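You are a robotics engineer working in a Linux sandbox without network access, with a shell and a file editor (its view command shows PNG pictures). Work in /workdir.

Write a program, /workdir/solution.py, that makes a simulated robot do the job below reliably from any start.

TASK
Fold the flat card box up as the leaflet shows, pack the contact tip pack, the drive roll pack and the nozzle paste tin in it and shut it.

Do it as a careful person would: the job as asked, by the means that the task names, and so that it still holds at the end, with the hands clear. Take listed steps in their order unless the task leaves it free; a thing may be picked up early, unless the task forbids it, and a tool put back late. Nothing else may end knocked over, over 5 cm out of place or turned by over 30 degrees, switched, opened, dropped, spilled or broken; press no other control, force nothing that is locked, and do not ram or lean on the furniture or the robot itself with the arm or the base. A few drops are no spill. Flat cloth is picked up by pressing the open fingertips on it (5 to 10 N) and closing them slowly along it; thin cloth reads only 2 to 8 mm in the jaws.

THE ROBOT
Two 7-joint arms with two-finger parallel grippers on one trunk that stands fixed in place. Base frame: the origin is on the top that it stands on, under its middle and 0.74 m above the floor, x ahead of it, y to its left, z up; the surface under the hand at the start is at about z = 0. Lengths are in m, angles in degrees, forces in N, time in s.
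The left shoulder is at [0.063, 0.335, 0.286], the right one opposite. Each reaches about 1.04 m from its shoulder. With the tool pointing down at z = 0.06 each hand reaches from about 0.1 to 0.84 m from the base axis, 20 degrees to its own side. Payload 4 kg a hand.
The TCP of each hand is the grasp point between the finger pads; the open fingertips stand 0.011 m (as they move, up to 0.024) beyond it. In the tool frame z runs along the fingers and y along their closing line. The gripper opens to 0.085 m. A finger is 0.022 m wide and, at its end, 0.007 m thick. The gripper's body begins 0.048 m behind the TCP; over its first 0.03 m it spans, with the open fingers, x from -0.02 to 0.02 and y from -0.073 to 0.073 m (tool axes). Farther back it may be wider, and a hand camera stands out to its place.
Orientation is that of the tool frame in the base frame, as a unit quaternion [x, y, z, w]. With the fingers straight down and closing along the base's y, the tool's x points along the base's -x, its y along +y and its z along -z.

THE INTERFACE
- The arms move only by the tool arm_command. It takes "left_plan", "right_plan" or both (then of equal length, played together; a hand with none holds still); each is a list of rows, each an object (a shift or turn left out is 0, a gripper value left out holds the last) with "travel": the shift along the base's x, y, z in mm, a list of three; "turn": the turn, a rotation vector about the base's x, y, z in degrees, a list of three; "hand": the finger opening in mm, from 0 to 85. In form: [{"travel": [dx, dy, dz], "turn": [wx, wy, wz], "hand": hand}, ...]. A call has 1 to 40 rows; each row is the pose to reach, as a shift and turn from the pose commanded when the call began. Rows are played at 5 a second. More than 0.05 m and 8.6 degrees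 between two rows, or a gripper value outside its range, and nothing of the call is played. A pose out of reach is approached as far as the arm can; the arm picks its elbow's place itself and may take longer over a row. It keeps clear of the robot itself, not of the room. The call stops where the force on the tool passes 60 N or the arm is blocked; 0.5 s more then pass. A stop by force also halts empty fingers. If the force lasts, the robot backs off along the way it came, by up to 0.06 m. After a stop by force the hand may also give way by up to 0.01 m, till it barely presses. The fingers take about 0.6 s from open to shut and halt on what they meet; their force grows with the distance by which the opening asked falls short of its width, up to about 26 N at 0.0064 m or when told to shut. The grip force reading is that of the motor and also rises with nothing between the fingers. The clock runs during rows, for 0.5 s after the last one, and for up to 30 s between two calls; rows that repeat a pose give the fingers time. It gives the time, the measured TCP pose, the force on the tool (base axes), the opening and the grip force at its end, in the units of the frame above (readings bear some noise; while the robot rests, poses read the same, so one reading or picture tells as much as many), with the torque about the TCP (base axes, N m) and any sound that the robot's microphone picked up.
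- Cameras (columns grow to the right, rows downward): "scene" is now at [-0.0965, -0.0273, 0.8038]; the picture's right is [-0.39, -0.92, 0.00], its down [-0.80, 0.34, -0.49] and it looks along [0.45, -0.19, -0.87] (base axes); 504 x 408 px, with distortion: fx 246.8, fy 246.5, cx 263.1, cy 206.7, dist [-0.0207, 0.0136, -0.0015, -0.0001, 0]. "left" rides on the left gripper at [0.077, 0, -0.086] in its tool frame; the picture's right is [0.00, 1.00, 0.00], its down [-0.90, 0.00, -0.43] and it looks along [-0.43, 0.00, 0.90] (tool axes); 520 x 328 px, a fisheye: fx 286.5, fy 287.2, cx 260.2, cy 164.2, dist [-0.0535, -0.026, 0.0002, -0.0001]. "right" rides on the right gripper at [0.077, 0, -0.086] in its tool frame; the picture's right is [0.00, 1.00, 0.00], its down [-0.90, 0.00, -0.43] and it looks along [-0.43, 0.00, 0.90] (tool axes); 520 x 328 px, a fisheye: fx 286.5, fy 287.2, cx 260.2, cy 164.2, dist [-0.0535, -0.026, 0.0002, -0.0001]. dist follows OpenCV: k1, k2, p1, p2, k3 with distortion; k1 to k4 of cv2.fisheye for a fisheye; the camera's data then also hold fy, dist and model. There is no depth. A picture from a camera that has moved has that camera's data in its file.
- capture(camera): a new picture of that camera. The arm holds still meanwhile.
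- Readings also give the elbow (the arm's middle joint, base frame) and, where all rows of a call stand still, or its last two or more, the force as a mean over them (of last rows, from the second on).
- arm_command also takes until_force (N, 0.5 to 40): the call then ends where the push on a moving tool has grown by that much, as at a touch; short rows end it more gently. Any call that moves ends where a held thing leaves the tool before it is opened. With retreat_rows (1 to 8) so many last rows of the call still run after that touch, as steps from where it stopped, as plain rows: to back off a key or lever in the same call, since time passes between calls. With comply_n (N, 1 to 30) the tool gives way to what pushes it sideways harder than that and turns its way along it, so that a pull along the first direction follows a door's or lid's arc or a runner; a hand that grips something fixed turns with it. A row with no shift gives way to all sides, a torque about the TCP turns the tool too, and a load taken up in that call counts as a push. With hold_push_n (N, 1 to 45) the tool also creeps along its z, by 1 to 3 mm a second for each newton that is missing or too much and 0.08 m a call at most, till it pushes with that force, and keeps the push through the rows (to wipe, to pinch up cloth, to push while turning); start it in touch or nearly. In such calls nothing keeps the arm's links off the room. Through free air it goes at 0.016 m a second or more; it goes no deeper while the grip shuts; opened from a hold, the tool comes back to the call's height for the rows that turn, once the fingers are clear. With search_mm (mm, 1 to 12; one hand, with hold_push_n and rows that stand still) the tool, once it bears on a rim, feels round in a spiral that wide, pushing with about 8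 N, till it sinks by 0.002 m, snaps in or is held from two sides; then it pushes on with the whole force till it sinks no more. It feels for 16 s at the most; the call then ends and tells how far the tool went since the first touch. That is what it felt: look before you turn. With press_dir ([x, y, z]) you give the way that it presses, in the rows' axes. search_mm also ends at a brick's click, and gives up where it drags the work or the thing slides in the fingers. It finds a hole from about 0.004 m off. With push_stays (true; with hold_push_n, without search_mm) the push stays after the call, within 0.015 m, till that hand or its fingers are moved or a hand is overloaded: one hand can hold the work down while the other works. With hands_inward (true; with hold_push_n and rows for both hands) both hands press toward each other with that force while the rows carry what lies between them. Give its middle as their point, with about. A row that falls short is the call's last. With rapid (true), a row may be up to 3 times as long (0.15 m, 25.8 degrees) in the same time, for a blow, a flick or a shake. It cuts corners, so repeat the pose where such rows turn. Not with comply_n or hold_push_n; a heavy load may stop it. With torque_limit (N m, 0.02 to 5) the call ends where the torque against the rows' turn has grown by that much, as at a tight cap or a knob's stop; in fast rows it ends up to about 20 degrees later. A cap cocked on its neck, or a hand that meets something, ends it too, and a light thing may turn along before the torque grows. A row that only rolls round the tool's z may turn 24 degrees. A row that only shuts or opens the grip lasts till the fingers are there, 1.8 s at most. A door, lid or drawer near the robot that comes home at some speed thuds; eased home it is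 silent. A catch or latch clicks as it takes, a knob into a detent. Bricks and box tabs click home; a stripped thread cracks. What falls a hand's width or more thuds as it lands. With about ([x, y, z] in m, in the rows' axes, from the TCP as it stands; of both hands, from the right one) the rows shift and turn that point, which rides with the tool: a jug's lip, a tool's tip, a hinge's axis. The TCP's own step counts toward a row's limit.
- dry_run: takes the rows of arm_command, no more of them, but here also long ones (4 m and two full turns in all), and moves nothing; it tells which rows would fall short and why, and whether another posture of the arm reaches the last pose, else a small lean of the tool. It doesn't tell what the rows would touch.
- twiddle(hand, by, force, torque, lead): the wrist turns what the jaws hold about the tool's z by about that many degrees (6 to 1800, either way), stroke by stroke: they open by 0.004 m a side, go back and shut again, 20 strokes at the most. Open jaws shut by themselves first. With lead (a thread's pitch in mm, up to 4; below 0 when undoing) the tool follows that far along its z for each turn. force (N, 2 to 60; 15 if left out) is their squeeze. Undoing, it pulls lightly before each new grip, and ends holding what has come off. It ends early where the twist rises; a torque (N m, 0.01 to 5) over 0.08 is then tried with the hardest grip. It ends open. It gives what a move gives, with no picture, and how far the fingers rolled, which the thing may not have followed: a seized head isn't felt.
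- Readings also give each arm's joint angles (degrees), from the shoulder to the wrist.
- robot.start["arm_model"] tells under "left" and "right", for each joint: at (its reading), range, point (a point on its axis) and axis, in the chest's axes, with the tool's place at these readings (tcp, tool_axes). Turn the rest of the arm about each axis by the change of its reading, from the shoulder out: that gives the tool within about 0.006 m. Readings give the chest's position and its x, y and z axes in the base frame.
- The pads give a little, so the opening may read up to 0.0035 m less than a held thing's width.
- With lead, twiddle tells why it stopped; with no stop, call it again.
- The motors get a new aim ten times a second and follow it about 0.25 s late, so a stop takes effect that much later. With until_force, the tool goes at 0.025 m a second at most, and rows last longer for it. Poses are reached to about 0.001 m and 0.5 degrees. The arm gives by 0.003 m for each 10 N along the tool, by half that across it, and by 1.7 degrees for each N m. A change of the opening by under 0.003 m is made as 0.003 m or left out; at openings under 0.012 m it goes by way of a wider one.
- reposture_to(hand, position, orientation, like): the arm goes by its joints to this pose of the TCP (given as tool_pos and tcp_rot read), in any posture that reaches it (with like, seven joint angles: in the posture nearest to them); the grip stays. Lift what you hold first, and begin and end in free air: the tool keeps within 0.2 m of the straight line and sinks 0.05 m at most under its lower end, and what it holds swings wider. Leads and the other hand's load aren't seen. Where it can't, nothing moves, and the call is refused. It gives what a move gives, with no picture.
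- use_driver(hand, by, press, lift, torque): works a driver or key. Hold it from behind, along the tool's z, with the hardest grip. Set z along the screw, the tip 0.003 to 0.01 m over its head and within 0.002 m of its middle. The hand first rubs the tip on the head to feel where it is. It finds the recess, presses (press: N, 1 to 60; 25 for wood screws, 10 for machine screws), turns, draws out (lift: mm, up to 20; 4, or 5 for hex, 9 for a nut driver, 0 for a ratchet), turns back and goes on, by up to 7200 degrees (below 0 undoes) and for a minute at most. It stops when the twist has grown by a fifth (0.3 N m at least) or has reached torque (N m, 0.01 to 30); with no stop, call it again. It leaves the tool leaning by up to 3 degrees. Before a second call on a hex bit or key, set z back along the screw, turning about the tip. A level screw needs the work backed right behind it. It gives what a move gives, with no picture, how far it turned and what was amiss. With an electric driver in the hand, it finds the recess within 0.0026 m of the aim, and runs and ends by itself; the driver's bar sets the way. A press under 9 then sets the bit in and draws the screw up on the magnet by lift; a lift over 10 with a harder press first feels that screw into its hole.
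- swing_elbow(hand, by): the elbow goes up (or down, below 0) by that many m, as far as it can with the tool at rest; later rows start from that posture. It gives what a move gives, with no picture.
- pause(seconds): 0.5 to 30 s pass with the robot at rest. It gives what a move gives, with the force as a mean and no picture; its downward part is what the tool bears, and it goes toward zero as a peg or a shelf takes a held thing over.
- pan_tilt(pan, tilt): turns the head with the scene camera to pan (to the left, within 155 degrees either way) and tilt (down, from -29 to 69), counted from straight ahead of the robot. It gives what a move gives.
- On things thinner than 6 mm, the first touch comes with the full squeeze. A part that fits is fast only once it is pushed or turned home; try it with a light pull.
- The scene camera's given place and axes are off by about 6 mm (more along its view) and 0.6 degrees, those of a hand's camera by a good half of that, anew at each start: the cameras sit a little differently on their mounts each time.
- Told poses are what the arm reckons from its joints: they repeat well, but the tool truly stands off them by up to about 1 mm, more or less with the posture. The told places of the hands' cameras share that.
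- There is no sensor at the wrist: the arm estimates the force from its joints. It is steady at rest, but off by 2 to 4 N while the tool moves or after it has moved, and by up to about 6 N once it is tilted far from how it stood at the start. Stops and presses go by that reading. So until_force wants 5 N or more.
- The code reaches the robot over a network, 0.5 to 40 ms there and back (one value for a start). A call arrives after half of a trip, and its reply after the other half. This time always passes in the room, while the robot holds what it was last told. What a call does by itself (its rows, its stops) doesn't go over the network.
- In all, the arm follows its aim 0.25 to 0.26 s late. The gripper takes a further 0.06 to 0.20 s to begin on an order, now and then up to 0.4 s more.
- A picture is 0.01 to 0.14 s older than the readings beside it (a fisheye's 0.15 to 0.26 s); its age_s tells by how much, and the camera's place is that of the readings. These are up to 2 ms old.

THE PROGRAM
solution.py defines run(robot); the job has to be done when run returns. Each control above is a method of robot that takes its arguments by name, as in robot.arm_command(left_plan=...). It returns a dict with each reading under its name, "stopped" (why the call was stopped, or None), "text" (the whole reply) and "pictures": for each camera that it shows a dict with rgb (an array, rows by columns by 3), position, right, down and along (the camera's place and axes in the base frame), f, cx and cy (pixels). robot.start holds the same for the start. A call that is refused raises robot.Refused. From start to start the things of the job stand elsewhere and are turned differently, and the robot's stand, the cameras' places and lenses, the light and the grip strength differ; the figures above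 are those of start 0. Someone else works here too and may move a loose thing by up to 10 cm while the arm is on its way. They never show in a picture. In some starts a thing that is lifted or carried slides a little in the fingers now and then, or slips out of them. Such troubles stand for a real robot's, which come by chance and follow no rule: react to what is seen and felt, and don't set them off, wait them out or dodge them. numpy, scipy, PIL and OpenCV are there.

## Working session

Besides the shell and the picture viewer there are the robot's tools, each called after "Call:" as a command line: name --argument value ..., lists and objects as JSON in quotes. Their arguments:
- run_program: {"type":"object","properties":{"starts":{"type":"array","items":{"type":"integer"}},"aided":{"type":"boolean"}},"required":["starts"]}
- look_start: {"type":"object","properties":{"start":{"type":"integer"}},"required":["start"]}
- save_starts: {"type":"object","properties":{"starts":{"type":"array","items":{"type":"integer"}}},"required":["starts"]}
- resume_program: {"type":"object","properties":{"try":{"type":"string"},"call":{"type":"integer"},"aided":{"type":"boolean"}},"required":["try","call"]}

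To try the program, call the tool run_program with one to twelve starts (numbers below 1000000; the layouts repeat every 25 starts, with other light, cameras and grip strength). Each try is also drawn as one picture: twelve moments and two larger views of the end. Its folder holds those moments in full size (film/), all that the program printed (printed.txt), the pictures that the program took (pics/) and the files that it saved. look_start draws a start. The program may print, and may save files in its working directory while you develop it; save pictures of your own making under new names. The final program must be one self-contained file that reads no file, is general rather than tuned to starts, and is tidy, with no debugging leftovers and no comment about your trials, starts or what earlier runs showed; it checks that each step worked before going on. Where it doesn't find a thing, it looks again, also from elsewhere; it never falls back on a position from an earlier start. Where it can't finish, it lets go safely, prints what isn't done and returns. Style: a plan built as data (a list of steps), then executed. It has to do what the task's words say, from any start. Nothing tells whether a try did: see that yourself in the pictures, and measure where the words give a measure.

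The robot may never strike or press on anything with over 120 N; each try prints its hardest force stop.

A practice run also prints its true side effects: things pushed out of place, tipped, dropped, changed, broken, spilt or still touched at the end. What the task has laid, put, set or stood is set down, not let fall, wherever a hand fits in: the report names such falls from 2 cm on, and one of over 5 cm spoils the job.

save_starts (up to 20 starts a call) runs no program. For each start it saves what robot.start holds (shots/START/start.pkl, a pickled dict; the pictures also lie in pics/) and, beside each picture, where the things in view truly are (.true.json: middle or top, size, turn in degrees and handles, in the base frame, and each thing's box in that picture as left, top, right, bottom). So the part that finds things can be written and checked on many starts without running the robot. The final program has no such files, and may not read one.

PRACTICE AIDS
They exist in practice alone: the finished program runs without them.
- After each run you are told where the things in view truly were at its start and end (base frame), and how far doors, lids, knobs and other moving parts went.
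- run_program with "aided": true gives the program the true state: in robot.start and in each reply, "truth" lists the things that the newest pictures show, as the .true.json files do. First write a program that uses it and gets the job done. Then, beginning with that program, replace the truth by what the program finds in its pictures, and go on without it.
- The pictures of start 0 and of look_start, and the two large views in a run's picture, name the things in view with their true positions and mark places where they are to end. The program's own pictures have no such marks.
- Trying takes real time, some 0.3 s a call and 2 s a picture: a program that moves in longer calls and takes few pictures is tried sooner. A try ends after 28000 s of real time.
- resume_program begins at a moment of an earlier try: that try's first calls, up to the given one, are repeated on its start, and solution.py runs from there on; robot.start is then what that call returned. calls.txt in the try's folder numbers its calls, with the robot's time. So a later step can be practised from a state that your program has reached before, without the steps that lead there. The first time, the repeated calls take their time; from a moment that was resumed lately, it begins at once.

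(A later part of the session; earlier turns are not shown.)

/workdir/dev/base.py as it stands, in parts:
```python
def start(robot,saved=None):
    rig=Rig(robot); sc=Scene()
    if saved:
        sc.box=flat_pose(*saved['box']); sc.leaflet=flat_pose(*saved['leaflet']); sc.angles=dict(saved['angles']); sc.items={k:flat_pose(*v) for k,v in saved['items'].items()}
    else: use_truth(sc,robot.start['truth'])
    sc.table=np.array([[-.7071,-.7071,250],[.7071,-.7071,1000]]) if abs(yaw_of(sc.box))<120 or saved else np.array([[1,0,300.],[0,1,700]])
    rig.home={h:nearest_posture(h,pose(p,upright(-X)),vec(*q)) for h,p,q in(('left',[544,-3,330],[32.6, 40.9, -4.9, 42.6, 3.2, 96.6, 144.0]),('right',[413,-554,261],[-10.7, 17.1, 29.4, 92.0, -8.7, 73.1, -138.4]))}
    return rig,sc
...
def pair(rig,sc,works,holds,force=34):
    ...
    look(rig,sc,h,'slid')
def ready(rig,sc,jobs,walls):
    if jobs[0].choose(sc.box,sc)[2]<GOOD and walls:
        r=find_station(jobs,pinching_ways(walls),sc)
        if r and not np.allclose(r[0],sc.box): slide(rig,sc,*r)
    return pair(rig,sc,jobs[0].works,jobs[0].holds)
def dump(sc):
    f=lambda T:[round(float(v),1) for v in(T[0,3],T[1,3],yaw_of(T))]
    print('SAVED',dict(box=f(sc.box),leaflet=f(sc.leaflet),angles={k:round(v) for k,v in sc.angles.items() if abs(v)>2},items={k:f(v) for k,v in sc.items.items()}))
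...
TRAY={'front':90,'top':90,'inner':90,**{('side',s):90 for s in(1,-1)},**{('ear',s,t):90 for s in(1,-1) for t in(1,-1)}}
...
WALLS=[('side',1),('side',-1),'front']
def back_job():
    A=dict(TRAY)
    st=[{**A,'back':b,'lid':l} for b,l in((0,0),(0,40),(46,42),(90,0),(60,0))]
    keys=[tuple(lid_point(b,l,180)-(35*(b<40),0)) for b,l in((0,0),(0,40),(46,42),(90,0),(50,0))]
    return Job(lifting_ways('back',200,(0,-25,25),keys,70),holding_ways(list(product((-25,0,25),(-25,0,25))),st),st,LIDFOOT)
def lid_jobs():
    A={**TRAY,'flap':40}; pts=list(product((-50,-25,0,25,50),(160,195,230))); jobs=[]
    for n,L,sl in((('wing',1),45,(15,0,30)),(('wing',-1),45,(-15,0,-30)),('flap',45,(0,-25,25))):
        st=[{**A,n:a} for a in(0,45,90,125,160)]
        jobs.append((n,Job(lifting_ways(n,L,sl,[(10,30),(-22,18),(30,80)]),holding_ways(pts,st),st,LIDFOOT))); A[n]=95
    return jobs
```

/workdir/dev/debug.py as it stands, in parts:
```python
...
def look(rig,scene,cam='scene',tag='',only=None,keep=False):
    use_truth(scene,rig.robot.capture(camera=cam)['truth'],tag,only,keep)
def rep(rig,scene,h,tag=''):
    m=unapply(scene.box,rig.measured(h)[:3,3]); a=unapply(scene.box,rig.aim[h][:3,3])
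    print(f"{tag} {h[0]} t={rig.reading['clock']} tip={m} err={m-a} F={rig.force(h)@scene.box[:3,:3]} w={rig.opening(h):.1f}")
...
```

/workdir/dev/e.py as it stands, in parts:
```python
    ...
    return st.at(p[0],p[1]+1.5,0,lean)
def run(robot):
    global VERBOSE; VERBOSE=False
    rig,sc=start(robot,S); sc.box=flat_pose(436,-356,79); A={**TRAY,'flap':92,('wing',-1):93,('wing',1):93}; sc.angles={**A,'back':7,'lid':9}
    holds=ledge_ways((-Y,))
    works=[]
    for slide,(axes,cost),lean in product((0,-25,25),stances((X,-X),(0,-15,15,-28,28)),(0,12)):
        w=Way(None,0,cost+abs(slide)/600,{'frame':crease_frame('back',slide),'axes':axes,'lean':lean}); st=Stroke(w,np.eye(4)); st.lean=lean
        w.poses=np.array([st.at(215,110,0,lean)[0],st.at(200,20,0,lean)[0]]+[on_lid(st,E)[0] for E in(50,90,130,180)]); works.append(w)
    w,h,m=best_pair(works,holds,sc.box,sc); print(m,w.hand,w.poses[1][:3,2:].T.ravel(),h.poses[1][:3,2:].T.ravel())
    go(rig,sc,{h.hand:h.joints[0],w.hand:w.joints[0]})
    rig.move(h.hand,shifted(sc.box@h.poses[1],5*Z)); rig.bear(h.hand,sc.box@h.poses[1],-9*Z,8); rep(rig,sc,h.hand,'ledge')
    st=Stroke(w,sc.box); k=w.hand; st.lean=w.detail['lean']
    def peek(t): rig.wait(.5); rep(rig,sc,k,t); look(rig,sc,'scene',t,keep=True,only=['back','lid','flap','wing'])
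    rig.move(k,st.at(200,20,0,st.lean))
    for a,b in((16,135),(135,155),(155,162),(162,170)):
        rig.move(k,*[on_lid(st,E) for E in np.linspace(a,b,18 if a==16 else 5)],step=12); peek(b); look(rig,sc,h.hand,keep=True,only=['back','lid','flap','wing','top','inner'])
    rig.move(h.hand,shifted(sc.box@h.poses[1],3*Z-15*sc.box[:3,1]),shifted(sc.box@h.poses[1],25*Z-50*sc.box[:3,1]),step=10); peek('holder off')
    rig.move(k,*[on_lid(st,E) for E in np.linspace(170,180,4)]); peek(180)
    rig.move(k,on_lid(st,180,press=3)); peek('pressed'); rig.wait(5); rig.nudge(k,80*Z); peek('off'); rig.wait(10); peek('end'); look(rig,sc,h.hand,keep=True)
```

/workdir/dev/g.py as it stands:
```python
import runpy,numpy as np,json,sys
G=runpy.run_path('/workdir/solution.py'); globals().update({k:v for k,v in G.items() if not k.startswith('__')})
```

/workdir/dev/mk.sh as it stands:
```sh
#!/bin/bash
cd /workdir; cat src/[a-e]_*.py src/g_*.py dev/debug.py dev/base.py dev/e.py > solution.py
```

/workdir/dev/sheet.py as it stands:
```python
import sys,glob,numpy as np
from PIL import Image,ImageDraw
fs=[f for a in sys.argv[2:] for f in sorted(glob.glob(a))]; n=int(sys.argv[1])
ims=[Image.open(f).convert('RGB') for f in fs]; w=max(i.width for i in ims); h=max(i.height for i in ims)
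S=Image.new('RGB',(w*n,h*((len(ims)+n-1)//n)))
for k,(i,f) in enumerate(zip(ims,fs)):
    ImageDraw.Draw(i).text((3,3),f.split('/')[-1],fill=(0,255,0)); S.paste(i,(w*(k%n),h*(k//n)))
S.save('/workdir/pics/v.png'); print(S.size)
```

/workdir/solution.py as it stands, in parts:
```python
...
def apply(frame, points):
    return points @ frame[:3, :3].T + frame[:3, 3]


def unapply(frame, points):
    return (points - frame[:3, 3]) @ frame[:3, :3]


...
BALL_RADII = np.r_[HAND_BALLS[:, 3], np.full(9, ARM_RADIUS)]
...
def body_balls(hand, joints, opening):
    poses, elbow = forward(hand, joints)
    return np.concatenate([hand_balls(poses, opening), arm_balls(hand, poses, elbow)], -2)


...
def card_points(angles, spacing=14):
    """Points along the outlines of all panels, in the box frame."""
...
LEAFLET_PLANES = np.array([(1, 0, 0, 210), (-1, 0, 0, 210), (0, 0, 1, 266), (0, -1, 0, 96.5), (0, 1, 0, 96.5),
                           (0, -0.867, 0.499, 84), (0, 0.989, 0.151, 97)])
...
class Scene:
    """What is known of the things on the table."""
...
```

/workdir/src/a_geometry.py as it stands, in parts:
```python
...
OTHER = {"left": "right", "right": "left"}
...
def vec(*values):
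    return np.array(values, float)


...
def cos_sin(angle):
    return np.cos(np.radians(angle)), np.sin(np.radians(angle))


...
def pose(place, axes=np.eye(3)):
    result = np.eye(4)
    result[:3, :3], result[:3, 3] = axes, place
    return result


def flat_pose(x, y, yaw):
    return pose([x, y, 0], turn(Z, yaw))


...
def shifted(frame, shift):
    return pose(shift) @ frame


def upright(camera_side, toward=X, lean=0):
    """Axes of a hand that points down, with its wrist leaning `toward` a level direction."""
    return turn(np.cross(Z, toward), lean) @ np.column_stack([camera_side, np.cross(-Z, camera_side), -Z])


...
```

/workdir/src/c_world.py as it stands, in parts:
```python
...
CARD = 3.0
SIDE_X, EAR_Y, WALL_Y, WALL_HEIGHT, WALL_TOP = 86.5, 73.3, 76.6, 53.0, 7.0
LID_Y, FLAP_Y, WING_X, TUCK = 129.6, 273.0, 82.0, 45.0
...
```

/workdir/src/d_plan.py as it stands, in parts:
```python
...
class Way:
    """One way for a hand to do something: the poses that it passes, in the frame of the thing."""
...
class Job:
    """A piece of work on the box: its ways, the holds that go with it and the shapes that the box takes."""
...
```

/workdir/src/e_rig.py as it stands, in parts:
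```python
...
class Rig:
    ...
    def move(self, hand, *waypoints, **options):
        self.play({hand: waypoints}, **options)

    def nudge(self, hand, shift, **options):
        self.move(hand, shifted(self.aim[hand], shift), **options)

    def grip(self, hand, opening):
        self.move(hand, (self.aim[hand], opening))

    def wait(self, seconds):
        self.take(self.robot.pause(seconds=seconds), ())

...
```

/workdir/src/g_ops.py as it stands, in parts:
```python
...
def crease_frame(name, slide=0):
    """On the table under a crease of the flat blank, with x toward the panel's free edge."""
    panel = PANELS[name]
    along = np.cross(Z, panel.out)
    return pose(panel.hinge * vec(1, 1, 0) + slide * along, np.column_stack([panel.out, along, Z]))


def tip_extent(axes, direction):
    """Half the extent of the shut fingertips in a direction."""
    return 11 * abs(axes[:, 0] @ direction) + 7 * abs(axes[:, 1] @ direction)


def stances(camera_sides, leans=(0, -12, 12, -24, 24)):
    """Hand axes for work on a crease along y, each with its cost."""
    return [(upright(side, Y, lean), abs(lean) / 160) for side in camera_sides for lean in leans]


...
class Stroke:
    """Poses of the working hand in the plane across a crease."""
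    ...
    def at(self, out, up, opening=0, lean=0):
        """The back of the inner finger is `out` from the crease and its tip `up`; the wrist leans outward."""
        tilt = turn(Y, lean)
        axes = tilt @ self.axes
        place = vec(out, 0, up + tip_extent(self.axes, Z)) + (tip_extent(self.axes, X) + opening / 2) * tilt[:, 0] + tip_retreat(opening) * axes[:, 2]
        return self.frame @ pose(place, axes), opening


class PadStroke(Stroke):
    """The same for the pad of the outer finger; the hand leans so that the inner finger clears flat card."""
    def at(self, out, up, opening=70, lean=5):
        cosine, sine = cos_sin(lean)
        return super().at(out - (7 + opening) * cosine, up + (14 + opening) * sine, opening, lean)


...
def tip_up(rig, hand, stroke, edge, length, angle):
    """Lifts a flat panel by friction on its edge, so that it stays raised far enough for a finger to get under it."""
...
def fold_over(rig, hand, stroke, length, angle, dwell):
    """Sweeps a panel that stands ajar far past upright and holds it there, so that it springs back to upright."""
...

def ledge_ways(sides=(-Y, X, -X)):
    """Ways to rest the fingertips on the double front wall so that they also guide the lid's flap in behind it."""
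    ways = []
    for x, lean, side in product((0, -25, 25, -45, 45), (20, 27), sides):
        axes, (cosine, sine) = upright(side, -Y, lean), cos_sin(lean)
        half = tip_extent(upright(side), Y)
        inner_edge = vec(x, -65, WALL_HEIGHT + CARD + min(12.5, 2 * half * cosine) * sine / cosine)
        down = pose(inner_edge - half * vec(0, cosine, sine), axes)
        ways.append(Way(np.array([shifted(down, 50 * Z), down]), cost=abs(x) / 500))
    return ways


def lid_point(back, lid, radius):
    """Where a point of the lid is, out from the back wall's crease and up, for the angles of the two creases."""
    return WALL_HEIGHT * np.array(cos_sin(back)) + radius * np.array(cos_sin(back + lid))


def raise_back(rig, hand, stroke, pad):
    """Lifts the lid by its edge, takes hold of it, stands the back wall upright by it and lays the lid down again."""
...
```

Call:
resume_program --try "runs/053_start12" --call 359 --aided true

```text
start 12: the program ran to its end; ended at 658 s after 40 calls; force stops 0; side effects: spares box lid is still touched; picture: runs/056_start12/film.png
truly, at the start (base frame, m): flat card box middle [0.281, -0.35, 0.002], turned 39.0 degrees; contact tip pack middle [0.43, -0.714, 0.009], turned -146.0 degrees; flat card box inside top [0.28, -0.348, 0.003], turned 39.0 degrees; drive roll pack middle [0.392, -0.583, 0.009], turned -179.0 degrees; nozzle paste tin middle [0.612, -0.626, 0.01], turned -98.0 degrees; leaflet middle [0.491, -0.063, 0.133], turned -47.0 degrees; flat card box inner wall middle [0.383, -0.476, 0.002], turned to -0.0 degrees (shut 90.0, open 0.0); flat card box wall top middle [0.365, -0.453, 0.002], turned to -0.0 degrees (shut 90.0, open 0.0); flat card box front wall middle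 [0.346, -0.43, 0.002], turned to -0.0 degrees (shut 90.0, open 0.0); flat card box right front ear middle [0.434, -0.358, 0.002], turned to -0.0 degrees (shut 90.0, open 0.0); flat card box left front ear middle [0.258, -0.5, 0.002], turned to -0.0 degrees (shut 90.0, open 0.0); flat card box right side middle [0.369, -0.278, 0.002], turned to -0.0 degrees (shut 90.0, open 0.0); flat card box left side middle [0.193, -0.421, 0.002], turned to -0.0 degrees (shut 90.0, open 0.0); flat card box right back ear middle [0.305, -0.199, 0.002], turned to 0.0 degrees (shut 90.0, open 0.0)
truly, at the end (base frame, m): flat card box middle [0.438, -0.356, 0.002], turned 79.0 degrees; contact tip pack middle [0.43, -0.714, 0.009], turned -146.0 degrees; drive roll pack middle [0.392, -0.583, 0.009], turned -179.0 degrees; nozzle paste tin middle [0.612, -0.626, 0.01], turned -98.0 degrees; flat card box lid flap middle [0.461, -0.361, 0.143], turned to 92.3 degrees (shut 90.0, open 0.0); flat card box lid middle [0.398, -0.348, 0.106], turned to 56.3 degrees (shut 90.0, open 0.0); flat card box wall top middle [0.51, -0.371, 0.055], turned to 80.5 degrees (shut 90.0, open 0.0); flat card box right lid wing middle [0.431, -0.272, 0.095], turned to 93.0 degrees (shut 90.0, open 0.0); flat card box front wall middle [0.514, -0.371, 0.028], turned to 89.5 degrees (shut 90.0, open 0.0); flat card box inner wall middle [0.507, -0.37, 0.03], turned to 98.6 degrees (shut 90.0, open 0.0); flat card box left lid wing middle [0.399, -0.431, 0.095], turned to 92.7 degrees (shut 90.0, open 0.0); flat card box right back ear middle [0.377, -0.286, 0.028], turned to 88.9 degrees (shut 90.0, open 0.0); flat card box right side middle [0.455, -0.272, 0.028], turned to 90.1 degrees (shut 90.0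, open 0.0); flat card box back wall middle [0.357, -0.34, 0.027], turned to 76.3 degrees (shut 90.0, open 0.0); flat card box left back ear middle [0.355, -0.398, 0.028], turned to 88.9 degrees (shut 90.0, open 0.0); flat card box left side middle [0.421, -0.441, 0.028], turned to 90.1 degrees (shut 90.0, open 0.0)
truly, parts that move: flat card box inner wall turns from 90 (shut) to 0 (open) degrees: -0 at the start, -0 to 98.6 on the way, 98.6 at the end; flat card box wall top turns from 90 (shut) to 0 (open) degrees: -0 at the start, -0 to 80.5 on the way, 80.5 at the end; flat card box front wall turns from 90 (shut) to 0 (open) degrees: -0 at the start, -0 to 89.6 on the way, 89.5 at the end; flat card box right front ear turns from 90 (shut) to 0 (open) degrees: -0 at the start, -0 to -0 on the way, -0 at the end; flat card box left front ear turns from 90 (shut) to 0 (open) degrees: -0 at the start, -0 to -0 on the way, -0 at the end; flat card box right side turns from 90 (shut) to 0 (open) degrees: -0 at the start, -0 to 90.1 on the way, 90.1 at the end; flat card box left side turns from 90 (shut) to 0 (open) degrees: -0 at the start, -0 to 90.1 on the way, 90.1 at the end; flat card box right back ear turns from 90 (shut) to 0 (open) degrees: 0 at the start, 0 to 93.1 on the way, 88.9 at the end
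0.6358536664150402 left [ -0.5   0.   -0.9  25.  287.6  23.3] [  0.    0.3  -0.9   0.  -75.3  56.8]
ledge r t=612.6 tip=[  0.  -74.6  56.4] err=[ 0.2 -0.8  4.3] F=[-0.1  0.3  7.8] w=0.0
135 l t=622.3 tip=[ 25.1  44.9 103.4] err=[0.1 0.1 0.7] F=[1.5 0.2 0.2] w=0.0
  look 135 Lwing=93 Rwing=93 back=84 flap=92 lid=52
  look  Lwing=93 Rwing=93 back=84 flap=92 inner=99 lid=52 top=80
155 l t=625.0 tip=[25.1 31.9 86.3] err=[ 0.1 -0.1  1. ] F=[ 0.9 -0.1  0.7] w=0.0
  look 155 Lwing=93 Rwing=93 back=90 flap=92 lid=62
  look  Lwing=93 Rwing=93 back=90 flap=92 inner=99 lid=62 top=80
162 l t=627.7 tip=[25.3 29.4 80.8] err=[0.3 0.3 2.5] F=[ 0.4 -1.4  3.3] w=0.0
  look 162 Lwing=93 Rwing=93 back=90 flap=101 lid=67
  look  Lwing=93 Rwing=93 back=90 flap=101 inner=99 lid=67 top=80
170 l t=630.4 tip=[25.3 26.6 70.9] err=[ 0.3 -0.2  0.9] F=[ 1.2 -1.   1.9] w=0.0
  look 170 Lwing=93 Rwing=93 back=90 flap=103 lid=77
  look  Lwing=93 Rwing=93 back=90 flap=103 inner=99 lid=77 top=80
holder off l t=633.4 tip=[25.2 26.8 70.7] err=[ 0.2 -0.   0.7] F=[ 1.5 -0.9  1.1] w=0.0
  look holder off Lwing=93 Rwing=93 back=90 flap=98 lid=77
180 l t=635.9 tip=[25.2 25.3 60.2] err=[ 0.2 -0.3  0.9] F=[ 0.7 -1.5  0.5] w=0.0
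  look 180 Lwing=93 Rwing=93 back=90 flap=92 lid=87
pressed l t=637.7 tip=[25.  25.3 56.9] err=[-0.  -0.3  0.6] F=[ 0.5 -1.8  2.1] w=0.0
  look pressed Lwing=93 Rwing=93 back=90 flap=92 lid=90
off l t=646.2 tip=[ 24.9  25.5 135.9] err=[-0.1 -0.1 -0.4] F=[ 0.3 -1.1 -0.1] w=0.0
  look off Lwing=93 MOVED [ 0.4 -2. ] 0 tilt 0 Rwing=93 back=76 flap=92 lid=56
end l t=657.8 tip=[ 24.8  25.5 135.9] err=[-0.2 -0.1 -0.4] F=[ 0.5 -0.9 -0.2] w=0.0
  look end Lwing=93 MOVED [ 0.4 -2. ] 0 tilt 0 Rwing=93 back=76 flap=92 lid=56
  look  Lbear=89 Lside=90 Lwing=93 MOVED [ 0.4 -2. ] 0 tilt 0 Rbear=89 Rside=90 Rwing=93 back=76 flap=92 front=90 inner=99 lid=56 top=80
```

```bash
cd /workdir && tail -14 runs/056_start12/calls.txt | tr '\n' ';'; cat > /tmp/run.py <<'E'
def run(robot):
    rig,sc=start(robot,S); sc.box=flat_pose(436,-356,79); k='left'; o='right'
    def peek(t): rig.wait(.5); rep(rig,sc,k,t); look(rig,sc,o,t,keep=True,only=['back','lid','flap','wing','bear'])
    for i in range(3): rig.nudge(k,-2.5*Z); peek('down')
    for i in range(8): rig.nudge(k,3*Z); peek('up')
E
python3 - <<'E'
s=open('/workdir/dev/e.py').read()
open('/workdir/dev/close1.py','w').write(s)
open('/workdir/dev/e.py','w').write(s[:s.index('def run(')]+open('/tmp/run.py').read())
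E
dev/mk.sh
```

```text
386 634.8 s arm_command;387 635.9 s pause;388 635.9 s capture;389 636.6 s arm_command;390 637.7 s pause;391 637.7 s capture;392 643.3 s pause;393 645.2 s arm_command;394 646.2 s pause;395 646.2 s capture;396 656.8 s pause;397 657.8 s pause;398 657.9 s capture;399 657.9 s capture;
```

Call:
resume_program --try "runs/056_start12" --call 391 --aided true

```text
start 12: the program ran to its end; ended at 658 s after 33 calls; force stops 0; side effects: spares box lid is still touched; picture: runs/057_start12/film.png
truly, at the start (base frame, m): flat card box middle [0.281, -0.35, 0.002], turned 39.0 degrees; contact tip pack middle [0.43, -0.714, 0.009], turned -146.0 degrees; flat card box inside top [0.28, -0.348, 0.003], turned 39.0 degrees; drive roll pack middle [0.392, -0.583, 0.009], turned -179.0 degrees; nozzle paste tin middle [0.612, -0.626, 0.01], turned -98.0 degrees; leaflet middle [0.491, -0.063, 0.133], turned -47.0 degrees; flat card box inner wall middle [0.383, -0.476, 0.002], turned to -0.0 degrees (shut 90.0, open 0.0); flat card box wall top middle [0.365, -0.453, 0.002], turned to -0.0 degrees (shut 90.0, open 0.0); flat card box front wall middle [0.346, -0.43, 0.002], turned to -0.0 degrees (shut 90.0, open 0.0); flat card box right front ear middle [0.434, -0.358, 0.002], turned to -0.0 degrees (shut 90.0, open 0.0); flat card box left front ear middle [0.258, -0.5, 0.002], turned to -0.0 degrees (shut 90.0, open 0.0); flat card box right side middle [0.369, -0.278, 0.002], turned to -0.0 degrees (shut 90.0, open 0.0); flat card box left side middle [0.193, -0.421, 0.002], turned to -0.0 degrees (shut 90.0, open 0.0); flat card box right back ear middle [0.305, -0.199, 0.002], turned to 0.0 degrees (shut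 90.0, open 0.0)
truly, at the end (base frame, m): flat card box middle [0.437, -0.357, 0.002], turned 79.0 degrees; contact tip pack middle [0.43, -0.714, 0.009], turned -146.0 degrees; drive roll pack middle [0.392, -0.583, 0.009], turned -179.0 degrees; nozzle paste tin middle [0.612, -0.626, 0.01], turned -98.0 degrees; flat card box lid middle [0.426, -0.355, 0.072], turned to 79.7 degrees (shut 90.0, open 0.0); flat card box right lid wing middle [0.449, -0.277, 0.053], turned to 93.3 degrees (shut 90.0, open 0.0); flat card box wall top middle [0.509, -0.37, 0.055], turned to 80.5 degrees (shut 90.0, open 0.0); flat card box lid flap middle [0.498, -0.368, 0.067], turned to 93.4 degrees (shut 90.0, open 0.0); flat card box right side middle [0.453, -0.272, 0.028], turned to 90.1 degrees (shut 90.0, open 0.0); flat card box back wall middle [0.36, -0.342, 0.028], turned to 86.4 degrees (shut 90.0, open 0.0); flat card box front wall middle [0.512, -0.371, 0.028], turned to 89.5 degrees (shut 90.0, open 0.0); flat card box inner wall middle [0.505, -0.37, 0.03], turned to 98.6 degrees (shut 90.0, open 0.0); flat card box left back ear middle [0.354, -0.399, 0.028], turned to 89.4 degrees (shut 90.0, open 0.0); flat card box left lid wing middle [0.419, -0.436, 0.053], turned to 93.0 degrees (shut 90.0, open 0.0); flat card box left side middle [0.42, -0.442, 0.028], turned to 90.1 degrees (shut 90.0, open 0.0); leaflet middle [0.491, -0.063, 0.133], turned -47.0 degrees
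truly, parts that move: flat card box inner wall turns from 90 (shut) to 0 (open) degrees: -0 at the start, -0 to 98.6 on the way, 98.6 at the end; flat card box wall top turns from 90 (shut) to 0 (open) degrees: -0 at the start, -0 to 80.5 on the way, 80.5 at the end; flat card box front wall turns from 90 (shut) to 0 (open) degrees: -0 at the start, -0 to 89.5 on the way, 89.5 at the end; flat card box right front ear turns from 90 (shut) to 0 (open) degrees: -0 at the start, -0 to -0 on the way, -0 at the end; flat card box left front ear turns from 90 (shut) to 0 (open) degrees: -0 at the start, -0 to -0 on the way, -0 at the end; flat card box right side turns from 90 (shut) to 0 (open) degrees: -0 at the start, -0 to 90.1 on the way, 90.1 at the end; flat card box left side turns from 90 (shut) to 0 (open) degrees: -0 at the start, -0 to 90.1 on the way, 90.1 at the end; flat card box right back ear turns from 90 (shut) to 0 (open) degrees: 0 at the start, 0 to 93.1 on the way, 93.1 at the end
down l t=639.5 tip=[25.2 24.8 55.3] err=[ 0.1 -0.7  1.1] F=[ 0.2 -0.9  2.5] w=0.0
  look down Lbear=92 Lwing=93 Rwing=93 back=90 flap=92 lid=92
down l t=641.4 tip=[25.1 24.7 54.9] err=[ 0.  -0.8  3.2] F=[ 0.7 -0.4  3.8] w=0.0
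  look down Lbear=92 Lwing=93 Rwing=93 back=90 flap=92 lid=92
down l t=643.2 tip=[24.8 24.7 54.6] err=[-0.3 -0.9  5.3] F=[2.1 0.5 7.3] w=0.0
  look down Lbear=92 Lwing=93 Rwing=93 back=90 flap=92 lid=92
up l t=645.0 tip=[24.8 25.  55. ] err=[-0.3 -0.6  2.7] F=[-0.1 -1.4  3.8] w=0.0
  look up Lbear=92 Lwing=93 Rwing=93 back=90 flap=92 lid=92
up l t=646.8 tip=[24.9 25.5 55.4] err=[-0.2 -0.   0.2] F=[ 1.5 -0.5  0.8] w=0.0
  look up Lbear=92 Lwing=93 Rwing=93 back=90 flap=91 lid=93
up l t=648.7 tip=[25.2 25.5 58.2] err=[ 0.1 -0.1  0. ] F=[ 0.7 -0.8 -3. ] w=0.0
  look up Lbear=92 Lwing=93 Rwing=93 back=90 flap=91 lid=90
up l t=650.5 tip=[25.1 25.9 61. ] err=[ 0.   0.4 -0.2] F=[ 0.6 -0.8 -0.9] w=0.0
  look up Lbear=92 Lwing=93 Rwing=93 back=88 flap=91 lid=89
up l t=652.3 tip=[25.3 25.9 63.8] err=[ 0.2  0.4 -0.4] F=[ 1.1 -0.7 -0.9] w=0.0
  look up Lbear=91 Lwing=93 Rwing=93 back=87 flap=91 lid=87
up l t=654.1 tip=[25.2 26.  67.1] err=[ 0.1  0.4 -0.1] F=[ 1.5 -1.2  0. ] w=0.0
  look up Lbear=90 Lwing=93 Rwing=93 back=87 flap=92 lid=84
up l t=656.0 tip=[25.3 25.8 70.6] err=[0.2 0.2 0.4] F=[ 1.8 -0.6 -1.1] w=0.0
  look up Lbear=90 Lwing=93 Rwing=93 back=87 flap=93 lid=82
up l t=657.8 tip=[25.1 25.1 73.7] err=[-0.  -0.5  0.5] F=[ 0.3 -0.5 -0.4] w=0.0
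  look up Lbear=89 Lwing=93 Rwing=93 back=86 flap=93 lid=80
```

```bash
cd /workdir
python3 - <<'E'
p='src/g_ops.py'; s=open(p).read()
a=s.index('def ledge_ways('); b=s.index('def lid_point(')
s=s[:a]+'''def ledge_ways():
    """Ways to rest the fingertips on the double front wall, clear of the lid and its flap."""
    ways = []
    for x, lean, side in product((-45, 45, -65, 65), (18, 26), (-Y, X, -X)):
        (cosine, sine), half = cos_sin(lean), tip_extent(upright(side), Y)
        inner_edge = vec(x, -71, WALL_HEIGHT + CARD + 6.5 * sine / cosine)
        down = pose(inner_edge - half * vec(0, cosine, sine), upright(side, -Y, lean))
        ways.append(Way(np.array([shifted(down, 50 * Z), down]), cost=lean / 300))
    return ways


'''+s[b:]
s+='''

def closing_path(stroke):
    """The fingertips push the lid over, near its crease so that the back wall comes too; then they tuck the flap in."""
    def on_lid(rise, radius):
        back = np.interp(rise, (16, 50, 85, 110, 128), (7, 27, 50, 72, 90))
        return lid_point(back, rise - back, radius) + 1.5 * np.array(cos_sin(rise - 90)) + (0, CARD / 2)

    def on_flap(rise, flap, depth):
        point = on_lid(rise, reach) + depth * np.array(cos_sin(rise + flap)) + 1.5 * np.array(cos_sin(rise + flap - 90))
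        return point - (2 * tip_extent(stroke.axes, X), 0)

    reach = FLAP_Y - LID_Y
    push = ([on_lid(rise, reach + 1.5) - (0, 27) for rise in range(16, 90, 8)]
            + [on_lid(*step) for step in ((95, 118), (102, 112), (108, 95), (114, 78), (120, 62), (128, 62), (136, 62), (144, 62))])
    tuck = ([on_lid(145, radius) for radius in (90, 120, reach)] + [on_flap(145, 65, depth) for depth in (0, 12, 25)]
            + [on_flap(*step, 25) for step in np.linspace((146, 72), (150, 104), 5)]
            + [on_flap(*step, 25) for step in ((154, 104), (158, 104), (161, 104), (164, 102), (166, 99))])
    release = on_flap(166, 99, 25) - (6, 0)
    press = [release, release + (-2, 25), release + (0, 42), on_lid(163, 120) + (0, 12), on_lid(168, 120), on_lid(174, 120), on_lid(181, 120)]
    return [[stroke.at(*point) for point in part] for part in (push, tuck, press)]


def closing_ways():
    ways = []
    for slide, (axes, cost) in product((0, -25, 25), stances((X, -X), (0, -14, 14, -26, 26))):
        way = Way(None, 0, cost, {"frame": crease_frame("back", slide), "axes": axes})
        stroke = Stroke(way, np.eye(4))
        push, tuck, _ = closing_path(stroke)
        keys = [stroke.at(215, 110), stroke.at(212, 20), push[4], push[10], push[-1], tuck[5], tuck[-1]]
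        ways.append(replace(way, poses=np.array([key[0] for key in keys])))
    return ways
'''
open(p,'w').write(s)
p='dev/base.py'; s=open(p).read()
s=s.replace("def ready(rig,sc,jobs,walls):","def ready(rig,sc,jobs,walls,force=34):").replace("return pair(rig,sc,jobs[0].works,jobs[0].holds)","return pair(rig,sc,jobs[0].works,jobs[0].holds,force)")
s+='''def close_job():
    A={**TRAY,'flap':65,('wing',-1):93,('wing',1):93}
    return Job(closing_ways(),ledge_ways(),[{**A,'back':b,'lid':l} for b,l in((7,9),(30,25),(50,35),(72,40),(90,90))])
def run_lid(rig,sc,first=0):
    jobs=[('back',back_job())]+lid_jobs()
    for i,(n,job) in list(enumerate(jobs))[first:]:
        w=ready(rig,sc,[j for _,j in jobs[i:]],WALLS); st=Stroke(w,sc.box); h=w.hand
        def peek(t): rig.wait(.5); look(rig,sc,h,t,keep=True,only=['back','lid','flap','wing'])
        rig.grip(h,0)
        if n=='back': raise_back(rig,h,st,PadStroke(w,sc.box))
        else:
            if n!='flap': tip_up(rig,h,st,45,45,70); peek('tipped')
            fold_over(rig,h,st,45,120 if n=='flap' else 160,5)
        peek(str(n))
def run_close(rig,sc):
    w=ready(rig,sc,[close_job()],WALLS,9); k=w.hand; o=OTHER[k]; st=Stroke(w,sc.box); rep(rig,sc,o,'ledge')
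    def peek(t): rig.wait(.5); rep(rig,sc,k,t); look(rig,sc,o,t,keep=True,only=['back','lid','flap','wing'])
    push,tuck,press=closing_path(st); rig.move(k,st.at(212,20))
    for t,part in(('pushed',push),('corner',tuck[:4]),('on flap',tuck[4:6]),('tucked',tuck[6:11]),('in',tuck[11:]),('let go',press[:3]),('home',press[3:])):
        rig.move(k,*part,step=12); peek(t)
    rig.wait(5); rig.nudge(k,80*Z); peek('off'); rig.nudge(o,40*Z-30*sc.box[:3,1]); rig.wait(20); peek('end')
'''
open(p,'w').write(s)
E
cat > dev/e.py <<'E'
def run(robot):
    rig,sc=start(robot,S); sc.box=flat_pose(330,-382,88); sc.angles=dict(TRAY)
    run_lid(rig,sc); dump(sc); run_close(rig,sc)
E
dev/mk.sh; time python3 dev/mock.py 12 | grep -v "look\|catch\|overfold"
```

```text
slide right 0.92 [ 28.5 -99.1   0. ] -10
pair 0.68 left [ 25.  290.6   3. ] [-0.4  0.  -0.9] hold [-25.  -25.    5.3] [ 0.   0.2 -1. ]
pair 0.91 left [141. 200.   3.] [ 0.  0. -1.] hold [-50.  160.    7.8] [ 0.   0.4 -0.9]
pair 0.75 right [-141.  200.    3.] [ 0.   0.4 -0.9] hold [ 25.  195.    7.8] [-0.3 -0.3 -0.9]
pair 0.67 left [ 25. 332.   3.] [-0.4  0.  -0.9] hold [  0.  160.    5.3] [ 0.   0.2 -1. ]
SAVED {'box': [430.0, -357.0, 78.0], 'leaflet': [491.0, -63.0, -47.0], 'angles': {'front': 90, 'top': 90, 'inner': 90, ('side', 1): 90, ('side', -1): 90, ('ear', 1, 1): 90, ('ear', 1, -1): 90, ('ear', -1, 1): 90, ('ear', -1, -1): 90}, 'items': {'contact tip pack': [430.0, -714.0, -146.0], 'drive roll pack': [392.0, -583.0, -179.0], 'nozzle paste tin': [612.0, -626.0, -98.0]}}
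slide right 0.92 [43.7 34.8  0. ] 0
pair 0.67 left [ 25.  299.6  23.1] [-0.4  0.  -0.9] hold [-65.  -80.9  54.3] [ 0.   0.4 -0.9]
ledge r t=189.9 tip=[-65.1 -79.6  50. ] err=[ 0.  0. -0.] F=[0. 0. 0.] w=0.0
pushed l t=201.3 tip=[25.  38.3 95.2] err=[0. 0. 0.] F=[0. 0. 0.] w=0.0
corner l t=204.3 tip=[ 25.  -51.8 142.3] err=[0. 0. 0.] F=[0. 0. 0.] w=0.0
on flap l t=205.9 tip=[ 25.  -73.4 129.8] err=[0. 0. 0.] F=[0. 0. 0.] w=0.0
tucked l t=207.9 tip=[ 25.  -66.2 106.9] err=[0. 0. 0.] F=[0. 0. 0.] w=0.0
in l t=209.9 tip=[ 25.  -76.9  68.9] err=[0. 0. 0.] F=[0. 0. 0.] w=0.0
let go l t=212.1 tip=[ 25.  -82.9 110.9] err=[0. 0. 0.] F=[0. 0. 0.] w=0.0
home l t=215.3 tip=[ 25.  -32.4  57. ] err=[0. 0. 0.] F=[0. 0. 0.] w=0.0
off l t=221.9 tip=[ 25.  -32.4 137. ] err=[0. 0. 0.] F=[0. 0. 0.] w=0.0
end l t=243.3 tip=[ 25.  -32.4 137. ] err=[0. 0. 0.] F=[0. 0. 0.] w=0.0
mock ok 139 calls 243 s; cpu 9
real	0m9.514s
user	0m10.383s
sys	0m0.841s
```

Call:
resume_program --try "runs/038_start12" --call 147 --aided true

```text
start 12: the program ran to its end; ended at 586 s after 150 calls; force stops 0; side effects: spares box lid is still touched; picture: runs/058_start12/film.png
truly, at the start (base frame, m): flat card box middle [0.281, -0.35, 0.002], turned 39.0 degrees; contact tip pack middle [0.43, -0.714, 0.009], turned -146.0 degrees; flat card box inside top [0.28, -0.348, 0.003], turned 39.0 degrees; drive roll pack middle [0.392, -0.583, 0.009], turned -179.0 degrees; nozzle paste tin middle [0.612, -0.626, 0.01], turned -98.0 degrees; leaflet middle [0.491, -0.063, 0.133], turned -47.0 degrees; flat card box inner wall middle [0.383, -0.476, 0.002], turned to -0.0 degrees (shut 90.0, open 0.0); flat card box wall top middle [0.365, -0.453, 0.002], turned to -0.0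 degrees (shut 90.0, open 0.0); flat card box front wall middle [0.346, -0.43, 0.002], turned to -0.0 degrees (shut 90.0, open 0.0); flat card box right front ear middle [0.434, -0.358, 0.002], turned to -0.0 degrees (shut 90.0, open 0.0); flat card box left front ear middle [0.258, -0.5, 0.002], turned to -0.0 degrees (shut 90.0, open 0.0); flat card box right side middle [0.369, -0.278, 0.002], turned to -0.0 degrees (shut 90.0, open 0.0); flat card box left side middle [0.193, -0.421, 0.002], turned to -0.0 degrees (shut 90.0, open 0.0); flat card box right back ear middle [0.305, -0.199, 0.002], turned to 0.0 degrees (shut 90.0, open 0.0)
truly, at the end (base frame, m): flat card box middle [0.508, -0.347, 0.002], turned 171.0 degrees; flat card box inside top [0.507, -0.348, 0.003], turned 171.0 degrees; drive roll pack middle [0.392, -0.583, 0.009], turned -179.0 degrees; nozzle paste tin middle [0.612, -0.626, 0.01], turned -98.0 degrees; flat card box lid flap middle [0.512, -0.317, 0.167], turned to -35.9 degrees (shut 90.0, open 0.0); flat card box lid middle [0.503, -0.376, 0.1], turned to 58.6 degrees (shut 90.0, open 0.0); flat card box wall top middle [0.519, -0.274, 0.055], turned to 81.4 degrees (shut 90.0, open 0.0); flat card box front wall middle [0.519, -0.271, 0.028], turned to 89.5 degrees (shut 90.0, open 0.0); flat card box right lid wing middle [0.424, -0.348, 0.087], turned to 89.5 degrees (shut 90.0, open 0.0); flat card box left lid wing middle [0.586, -0.373, 0.087], turned to 90.3 degrees (shut 90.0, open 0.0); flat card box back wall middle [0.495, -0.426, 0.028], turned to 81.3 degrees (shut 90.0, open 0.0); flat card box right side middle [0.422, -0.333, 0.028], turned to 90.1 degrees (shut 90.0, open 0.0); flat card box right back ear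 middle [0.44, -0.411, 0.028], turned to 89.2 degrees (shut 90.0, open 0.0); flat card box left side middle [0.593, -0.36, 0.028], turned to 90.1 degrees (shut 90.0, open 0.0); leaflet middle [0.492, -0.053, 0.133], turned -46.0 degrees
truly, parts that move: flat card box inner wall turns from 90 (shut) to 0 (open) degrees: -0 at the start, -0 to 108.5 on the way, 97.8 at the end; flat card box wall top turns from 90 (shut) to 0 (open) degrees: -0 at the start, -0 to 97.6 on the way, 81.4 at the end; flat card box front wall turns from 90 (shut) to 0 (open) degrees: -0 at the start, -0.1 to 90.5 on the way, 89.5 at the end; flat card box right front ear turns from 90 (shut) to 0 (open) degrees: -0 at the start, -74.6 to 172.1 on the way, 89.6 at the end; flat card box left front ear turns from 90 (shut) to 0 (open) degrees: -0 at the start, -75.8 to 172 on the way, 89.6 at the end; flat card box right side turns from 90 (shut) to 0 (open) degrees: -0 at the start, -0 to 159.8 on the way, 90.1 at the end; flat card box left side turns from 90 (shut) to 0 (open) degrees: -0 at the start, -0 to 160.2 on the way, 90.1 at the end; flat card box right back ear turns from 90 (shut) to 0 (open) degrees: 0 at the start, -74.5 to 172.1 on the way, 89.2 at the end
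ing=93 back=9 flap=41 lid=8
pair 0.67 left [ 25. 332.   3.] [-0.4  0.  -0.9] hold [-50.  195.    6.1] [ 0.   0.4 -0.9]
   overfold [-0.4  0.3 -0.5] [ 0.7 -0.   0.3]
  look flap Lwing=91 MOVED [0. 0.] 0 tilt 15 Rwing=90 back=7 flap=65 lid=8
SAVED {'box': [427.0, -353.0, 78.0], 'leaflet': [491.0, -63.0, -47.0], 'angles': {'front': 90, 'top': 81, 'inner': 98, ('side', 1): 90, ('side', -1): 90, ('ear', 1, 1): 93, ('ear', 1, -1): 90, ('ear', -1, 1): 92, ('ear', -1, -1): 90, 'back': 7, 'flap': 65, 'lid': 8, ('wing', -1): 91, ('wing', 1): 90}, 'items': {'contact tip pack': [430.0, -714.0, -146.0], 'drive roll pack': [392.0, -583.0, -179.0], 'nozzle paste tin': [612.0, -626.0, -98.0]}}
slide right 0.92 [  5.2 -24.5   0. ] 60
  look slid Lbear=92 Lfear=90 Lside=90 MOVED [ 1.2 -4.3] 0 tilt 0 Rbear=93 Rfear=90 Rside=90 Rwing=90 back=8 front=90 inner=98 top=81
pair 0.61 right [-25.  299.6  23.1] [ 0.4  0.  -0.9] hold [ 65.  -77.7  55.9] [ 0.   0.3 -1. ]
ledge l t=525.0 tip=[ 66.  -77.9  54.2] err=[-1.2  0.3  7.6] F=[ 2.5 -1.8  9.9] w=0.0
pushed r t=537.2 tip=[-25.7  39.4  98.4] err=[-0.7  1.1  3.2] F=[-1.1  3.2  7.7] w=0.0
  look pushed Lwing=91 Rwing=90 back=90 flap=8 lid=48
corner r t=540.8 tip=[-26.  -50.1 143.1] err=[-1.   1.7  0.8] F=[-2.9  1.9  1.5] w=0.0
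  look corner Lwing=91 MOVED [-25.9 -34. ] 24 tilt 1 Rwing=90 flap=4 lid=48
on flap r t=543.0 tip=[-24.8 -72.9 130.7] err=[0.2 0.5 0.9] F=[-0.3  0.6  3.2] w=0.0
  look on flap Lwing=91 MOVED [-32.7 -42.9] 32 tilt 0 Rwing=90 flap=-44 lid=56
tucked r t=545.6 tip=[-25.2 -67.7 108.8] err=[-0.2 -1.6  1.9] F=[-0.2 -3.1  5. ] w=0.0
  look tucked Lwing=91 MOVED [-32.7 -42.9] 32 tilt 0 Rwing=90 flap=-61 lid=70
in r t=548.3 tip=[-25.4 -76.3  69.7] err=[-0.4  0.6  0.8] F=[ 1.2 -1.5  2.4] w=0.0
  look in Lwing=91 MOVED [-32.7 -42.9] 32 tilt 0 Rwing=90 flap=-85 lid=87
let go r t=551.1 tip=[-24.5 -82.6 110.7] err=[ 0.5  0.2 -0.2] F=[ 0.  -1.3 -1.3] w=0.0
  look let go Lwing=90 MOVED [-32.7 -42.9] 32 tilt 0 Rwing=90 flap=-85 lid=87
home r t=554.9 tip=[-25.2 -31.9  57.1] err=[-0.2  0.5  0.1] F=[ 0.1 -1.7  1.4] w=0.0
  look home Lwing=90 MOVED [-32.7 -42.9] 32 tilt 0 Rwing=90 back=88 flap=-74 lid=93
off r t=562.8 tip=[-25.1 -32.3 137.2] err=[-0.1  0.1  0.3] F=[-0.3 -2.5 -1.5] w=0.0
  look off Lwing=90 MOVED [-32.7 -42.9] 32 tilt 0 Rwing=90 back=88 flap=-74 lid=93
end r t=586.1 tip=[-25.1 -32.3 137.2] err=[-0.1  0.1  0.3] F=[-0.3 -2.3 -1.3] w=0.0
  look end Lwing=90 MOVED [-38.8 -37.6] 33 tilt 0 Rwing=90 back=81 flap=-36 lid=59
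```

```bash
cd /workdir && head -32 runs/058_start12/printed.txt | cut -c1-150; grep -n capture runs/058_start12/calls.txt | tail -14 | tr '\n' ';'; python3 dev/sheet.py 2 $(ls runs/058_start12/pics/*.png | tail -11 | head -4)
```

```text
slide right 0.92 [ 28.5 -99.1   0. ] -10
  look slid Lbear=92 Lfear=90 Lside=90 MOVED [ 3.1 -0.4] 0 tilt 0 Rbear=93 Rfear=90 Rside=90 front=90 inner=98 top=81
pair 0.68 left [ 25.  290.6   3. ] [-0.4  0.  -0.9] hold [-25.  -25.    5.3] [ 0.   0.2 -1. ]
   catch off -3.4 [14.  -1.9  4.2] table -0.3
  look back MOVED [ 0.6 -2.9] 0 tilt 0 back=5 flap=41
pair 0.91 left [141. 200.   3.] [ 0.  0. -1.] hold [-50.  160.    7.8] [ 0.   0.4 -0.9]
   catch off -1.2 [14.4 -0.   2.4] table -0.2
  look tipped MOVED [1.  0.2] 0 tilt 14 Rwing=27 back=7 flap=41 lid=7
   overfold [1.4 4.9 2.5] [-0.6 -0.5  0.3]
  look ('wing', 1) MOVED [1.  0.2] 0 tilt 14 Rwing=93 back=7 flap=41 lid=7
pair 0.75 right [-141.  200.    3.] [ 0.   0.4 -0.9] hold [ 25.  195.    7.8] [-0.3 -0.3 -0.9]
   catch off -2.5 [12.5 -0.4  1.3] table 0.1
  look tipped Lwing=30 MOVED [0. 0.] 0 tilt 17 Rwing=93 back=9 flap=41 lid=8
   overfold [1.2 0.1 3.1] [0.3 0.1 1. ]
  look ('wing', -1) Lwing=91 MOVED [0. 0.] 0 tilt 17 Rwing=93 back=9 flap=41 lid=8
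pair 0.67 left [ 25. 332.   3.] [-0.4  0.  -0.9] hold [-50.  195.    6.1] [ 0.   0.4 -0.9]
   overfold [-0.4  0.3 -0.5] [ 0.7 -0.   0.3]
  look flap Lwing=91 MOVED [0. 0.] 0 tilt 15 Rwing=90 back=7 flap=65 lid=8
SAVED {'box': [427.0, -353.0, 78.0], 'leaflet': [491.0, -63.0, -47.0], 'angles': {'front': 90, 'top': 81, 'inner': 98, ('side', 1): 90, ('side', -1): 
slide right 0.92 [  5.2 -24.5   0. ] 60
  look slid Lbear=92 Lfear=90 Lside=90 MOVED [ 1.2 -4.3] 0 tilt 0 Rbear=93 Rfear=90 Rside=90 Rwing=90 back=8 front=90 inner=98 top=81
pair 0.61 right [-25.  299.6  23.1] [ 0.4  0.  -0.9] hold [ 65.  -77.7  55.9] [ 0.   0.3 -1. ]
ledge l t=525.0 tip=[ 66.  -77.9  54.2] err=[-1.2  0.3  7.6] F=[ 2.5 -1.8  9.9] w=0.0
pushed r t=537.2 tip=[-25.7  39.4  98.4] err=[-0.7  1.1  3.2] F=[-1.1  3.2  7.7] w=0.0
  look pushed Lwing=91 Rwing=90 back=90 flap=8 lid=48
corner r t=540.8 tip=[-26.  -50.1 143.1] err=[-1.   1.7  0.8] F=[-2.9  1.9  1.5] w=0.0
  look corner Lwing=91 MOVED [-25.9 -34. ] 24 tilt 1 Rwing=90 flap=4 lid=48
on flap r t=543.0 tip=[-24.8 -72.9 130.7] err=[0.2 0.5 0.9] F=[-0.3  0.6  3.2] w=0.0
  look on flap Lwing=91 MOVED [-32.7 -42.9] 32 tilt 0 Rwing=90 flap=-44 lid=56
tucked r t=545.6 tip=[-25.2 -67.7 108.8] err=[-0.2 -1.6  1.9] F=[-0.2 -3.1  5. ] w=0.0
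  look tucked Lwing=91 MOVED [-32.7 -42.9] 32 tilt 0 Rwing=90 flap=-61 lid=70
in r t=548.3 tip=[-25.4 -76.3  69.7] err=[-0.4  0.6  0.8] F=[ 1.2 -1.5  2.4] w=0.0
230:230 440.2 s capture;242:242 470.3 s capture;249:249 485.5 s capture;258:258 505.0 s capture;266:266 525.1 s capture;271:271 537.2 s capture;274:274 540.8 s capture;277:277 543.0 s capture;280:280 545.7 s capture;283:283 548.3 s capture;286:286 551.1 s capture;289:289 554.9 s capture;293:293 562.9 s capture;297:297 586.2 s capture;(1040, 656)
```

View /workdir/pics/v.png

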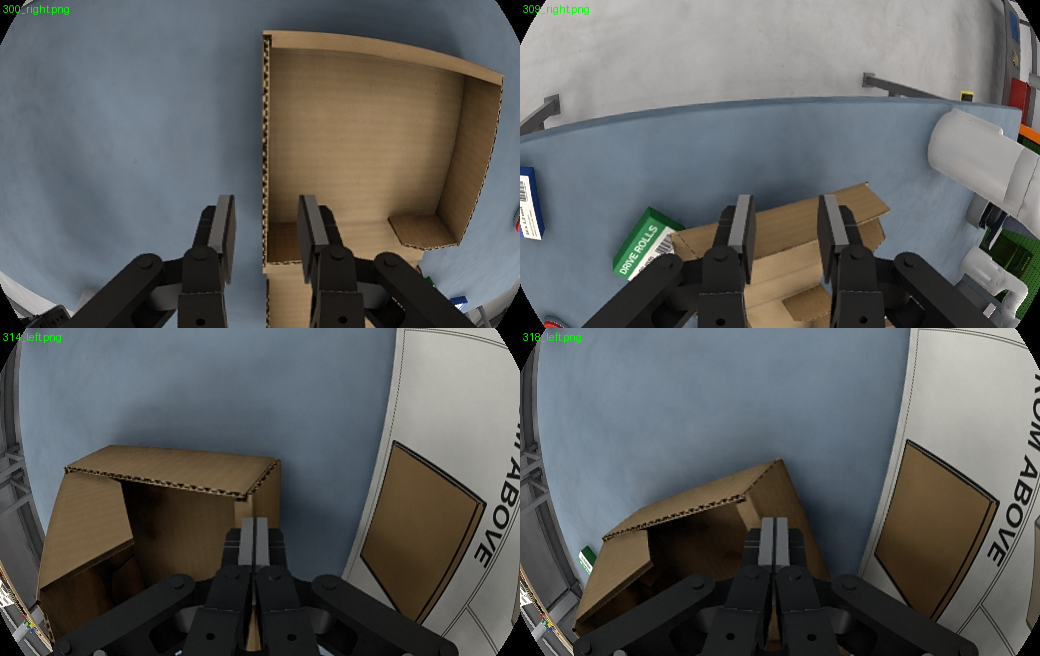

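```bash
cd /workdir && cat > dev/near.py <<'E'
import json,sys
exec(open('dev/g.py').read())
L=flat_pose(*map(float,sys.argv[2:5]))
last={}
for i,l in enumerate(open(sys.argv[1]+'/contact.txt')):
    d=json.loads(l); h=d['h']; q=np.array(d['q']); Q=np.linspace(last.get(h,q),q,12); 
    if h in last and np.abs(q-last[h]).max()<.5: continue
    last[h]=q
    b=body_balls(h,Q,30); g=(unapply(L,b)@LEAFLET_PLANES[:,:3].T-LEAFLET_PLANES[:,3]).max(-1)-BALL_RADII
    if g.min()<40: print(i//2,h,g.min().round(),np.unravel_index(g.argmin(),g.shape),d['F'])
E
python3 dev/near.py runs/058_start12 491 -63 -47; grep -l leaflet runs/058_start12/pics/*true* 2>/dev/null | head -3; python3 - <<'E'
exec(open('/workdir/dev/g.py').read().replace("'solution.py'","'/workdir/solution.py'"))
sc=Scene(leaflet=flat_pose(491,-63,-47))
A={**TRAY,'flap':65,('wing',-1):93,('wing',1):93,'back':8,'lid':8}
for B in (flat_pose(330,-382,88),flat_pose(430,-357,78),flat_pose(427,-353,78),flat_pose(452,-353,138)):
    for a in (A,TRAY): print((unapply(sc.leaflet,apply(B,card_points(a)))@LEAFLET_PLANES[:,:3].T-LEAFLET_PLANES[:,3]).max(-1).min())
E
```

```text
13 left 35.0 (np.int64(4), np.int64(5)) [0.5, 0.0, -1.6]
103 left 30.0 (np.int64(11), np.int64(8)) [0.0, 1.7, 0.3]
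104 left 25.0 (np.int64(11), np.int64(8)) [-0.1, 1.5, 6.9]
112 left 23.0 (np.int64(11), np.int64(8)) [2.9, 5.0, 9.4]
114 left 23.0 (np.int64(0), np.int64(8)) [1.9, 5.3, 9.0]
116 left 23.0 (np.int64(11), np.int64(8)) [2.7, 4.6, 8.9]
125 left 17.0 (np.int64(11), np.int64(8)) [2.4, 1.2, -0.4]
122.41564663731776
122.41564663731776
32.59875873522259
32.59875873522259
32.06482639983011
32.06482639983011
47.00405421669586
47.00405421669586
```

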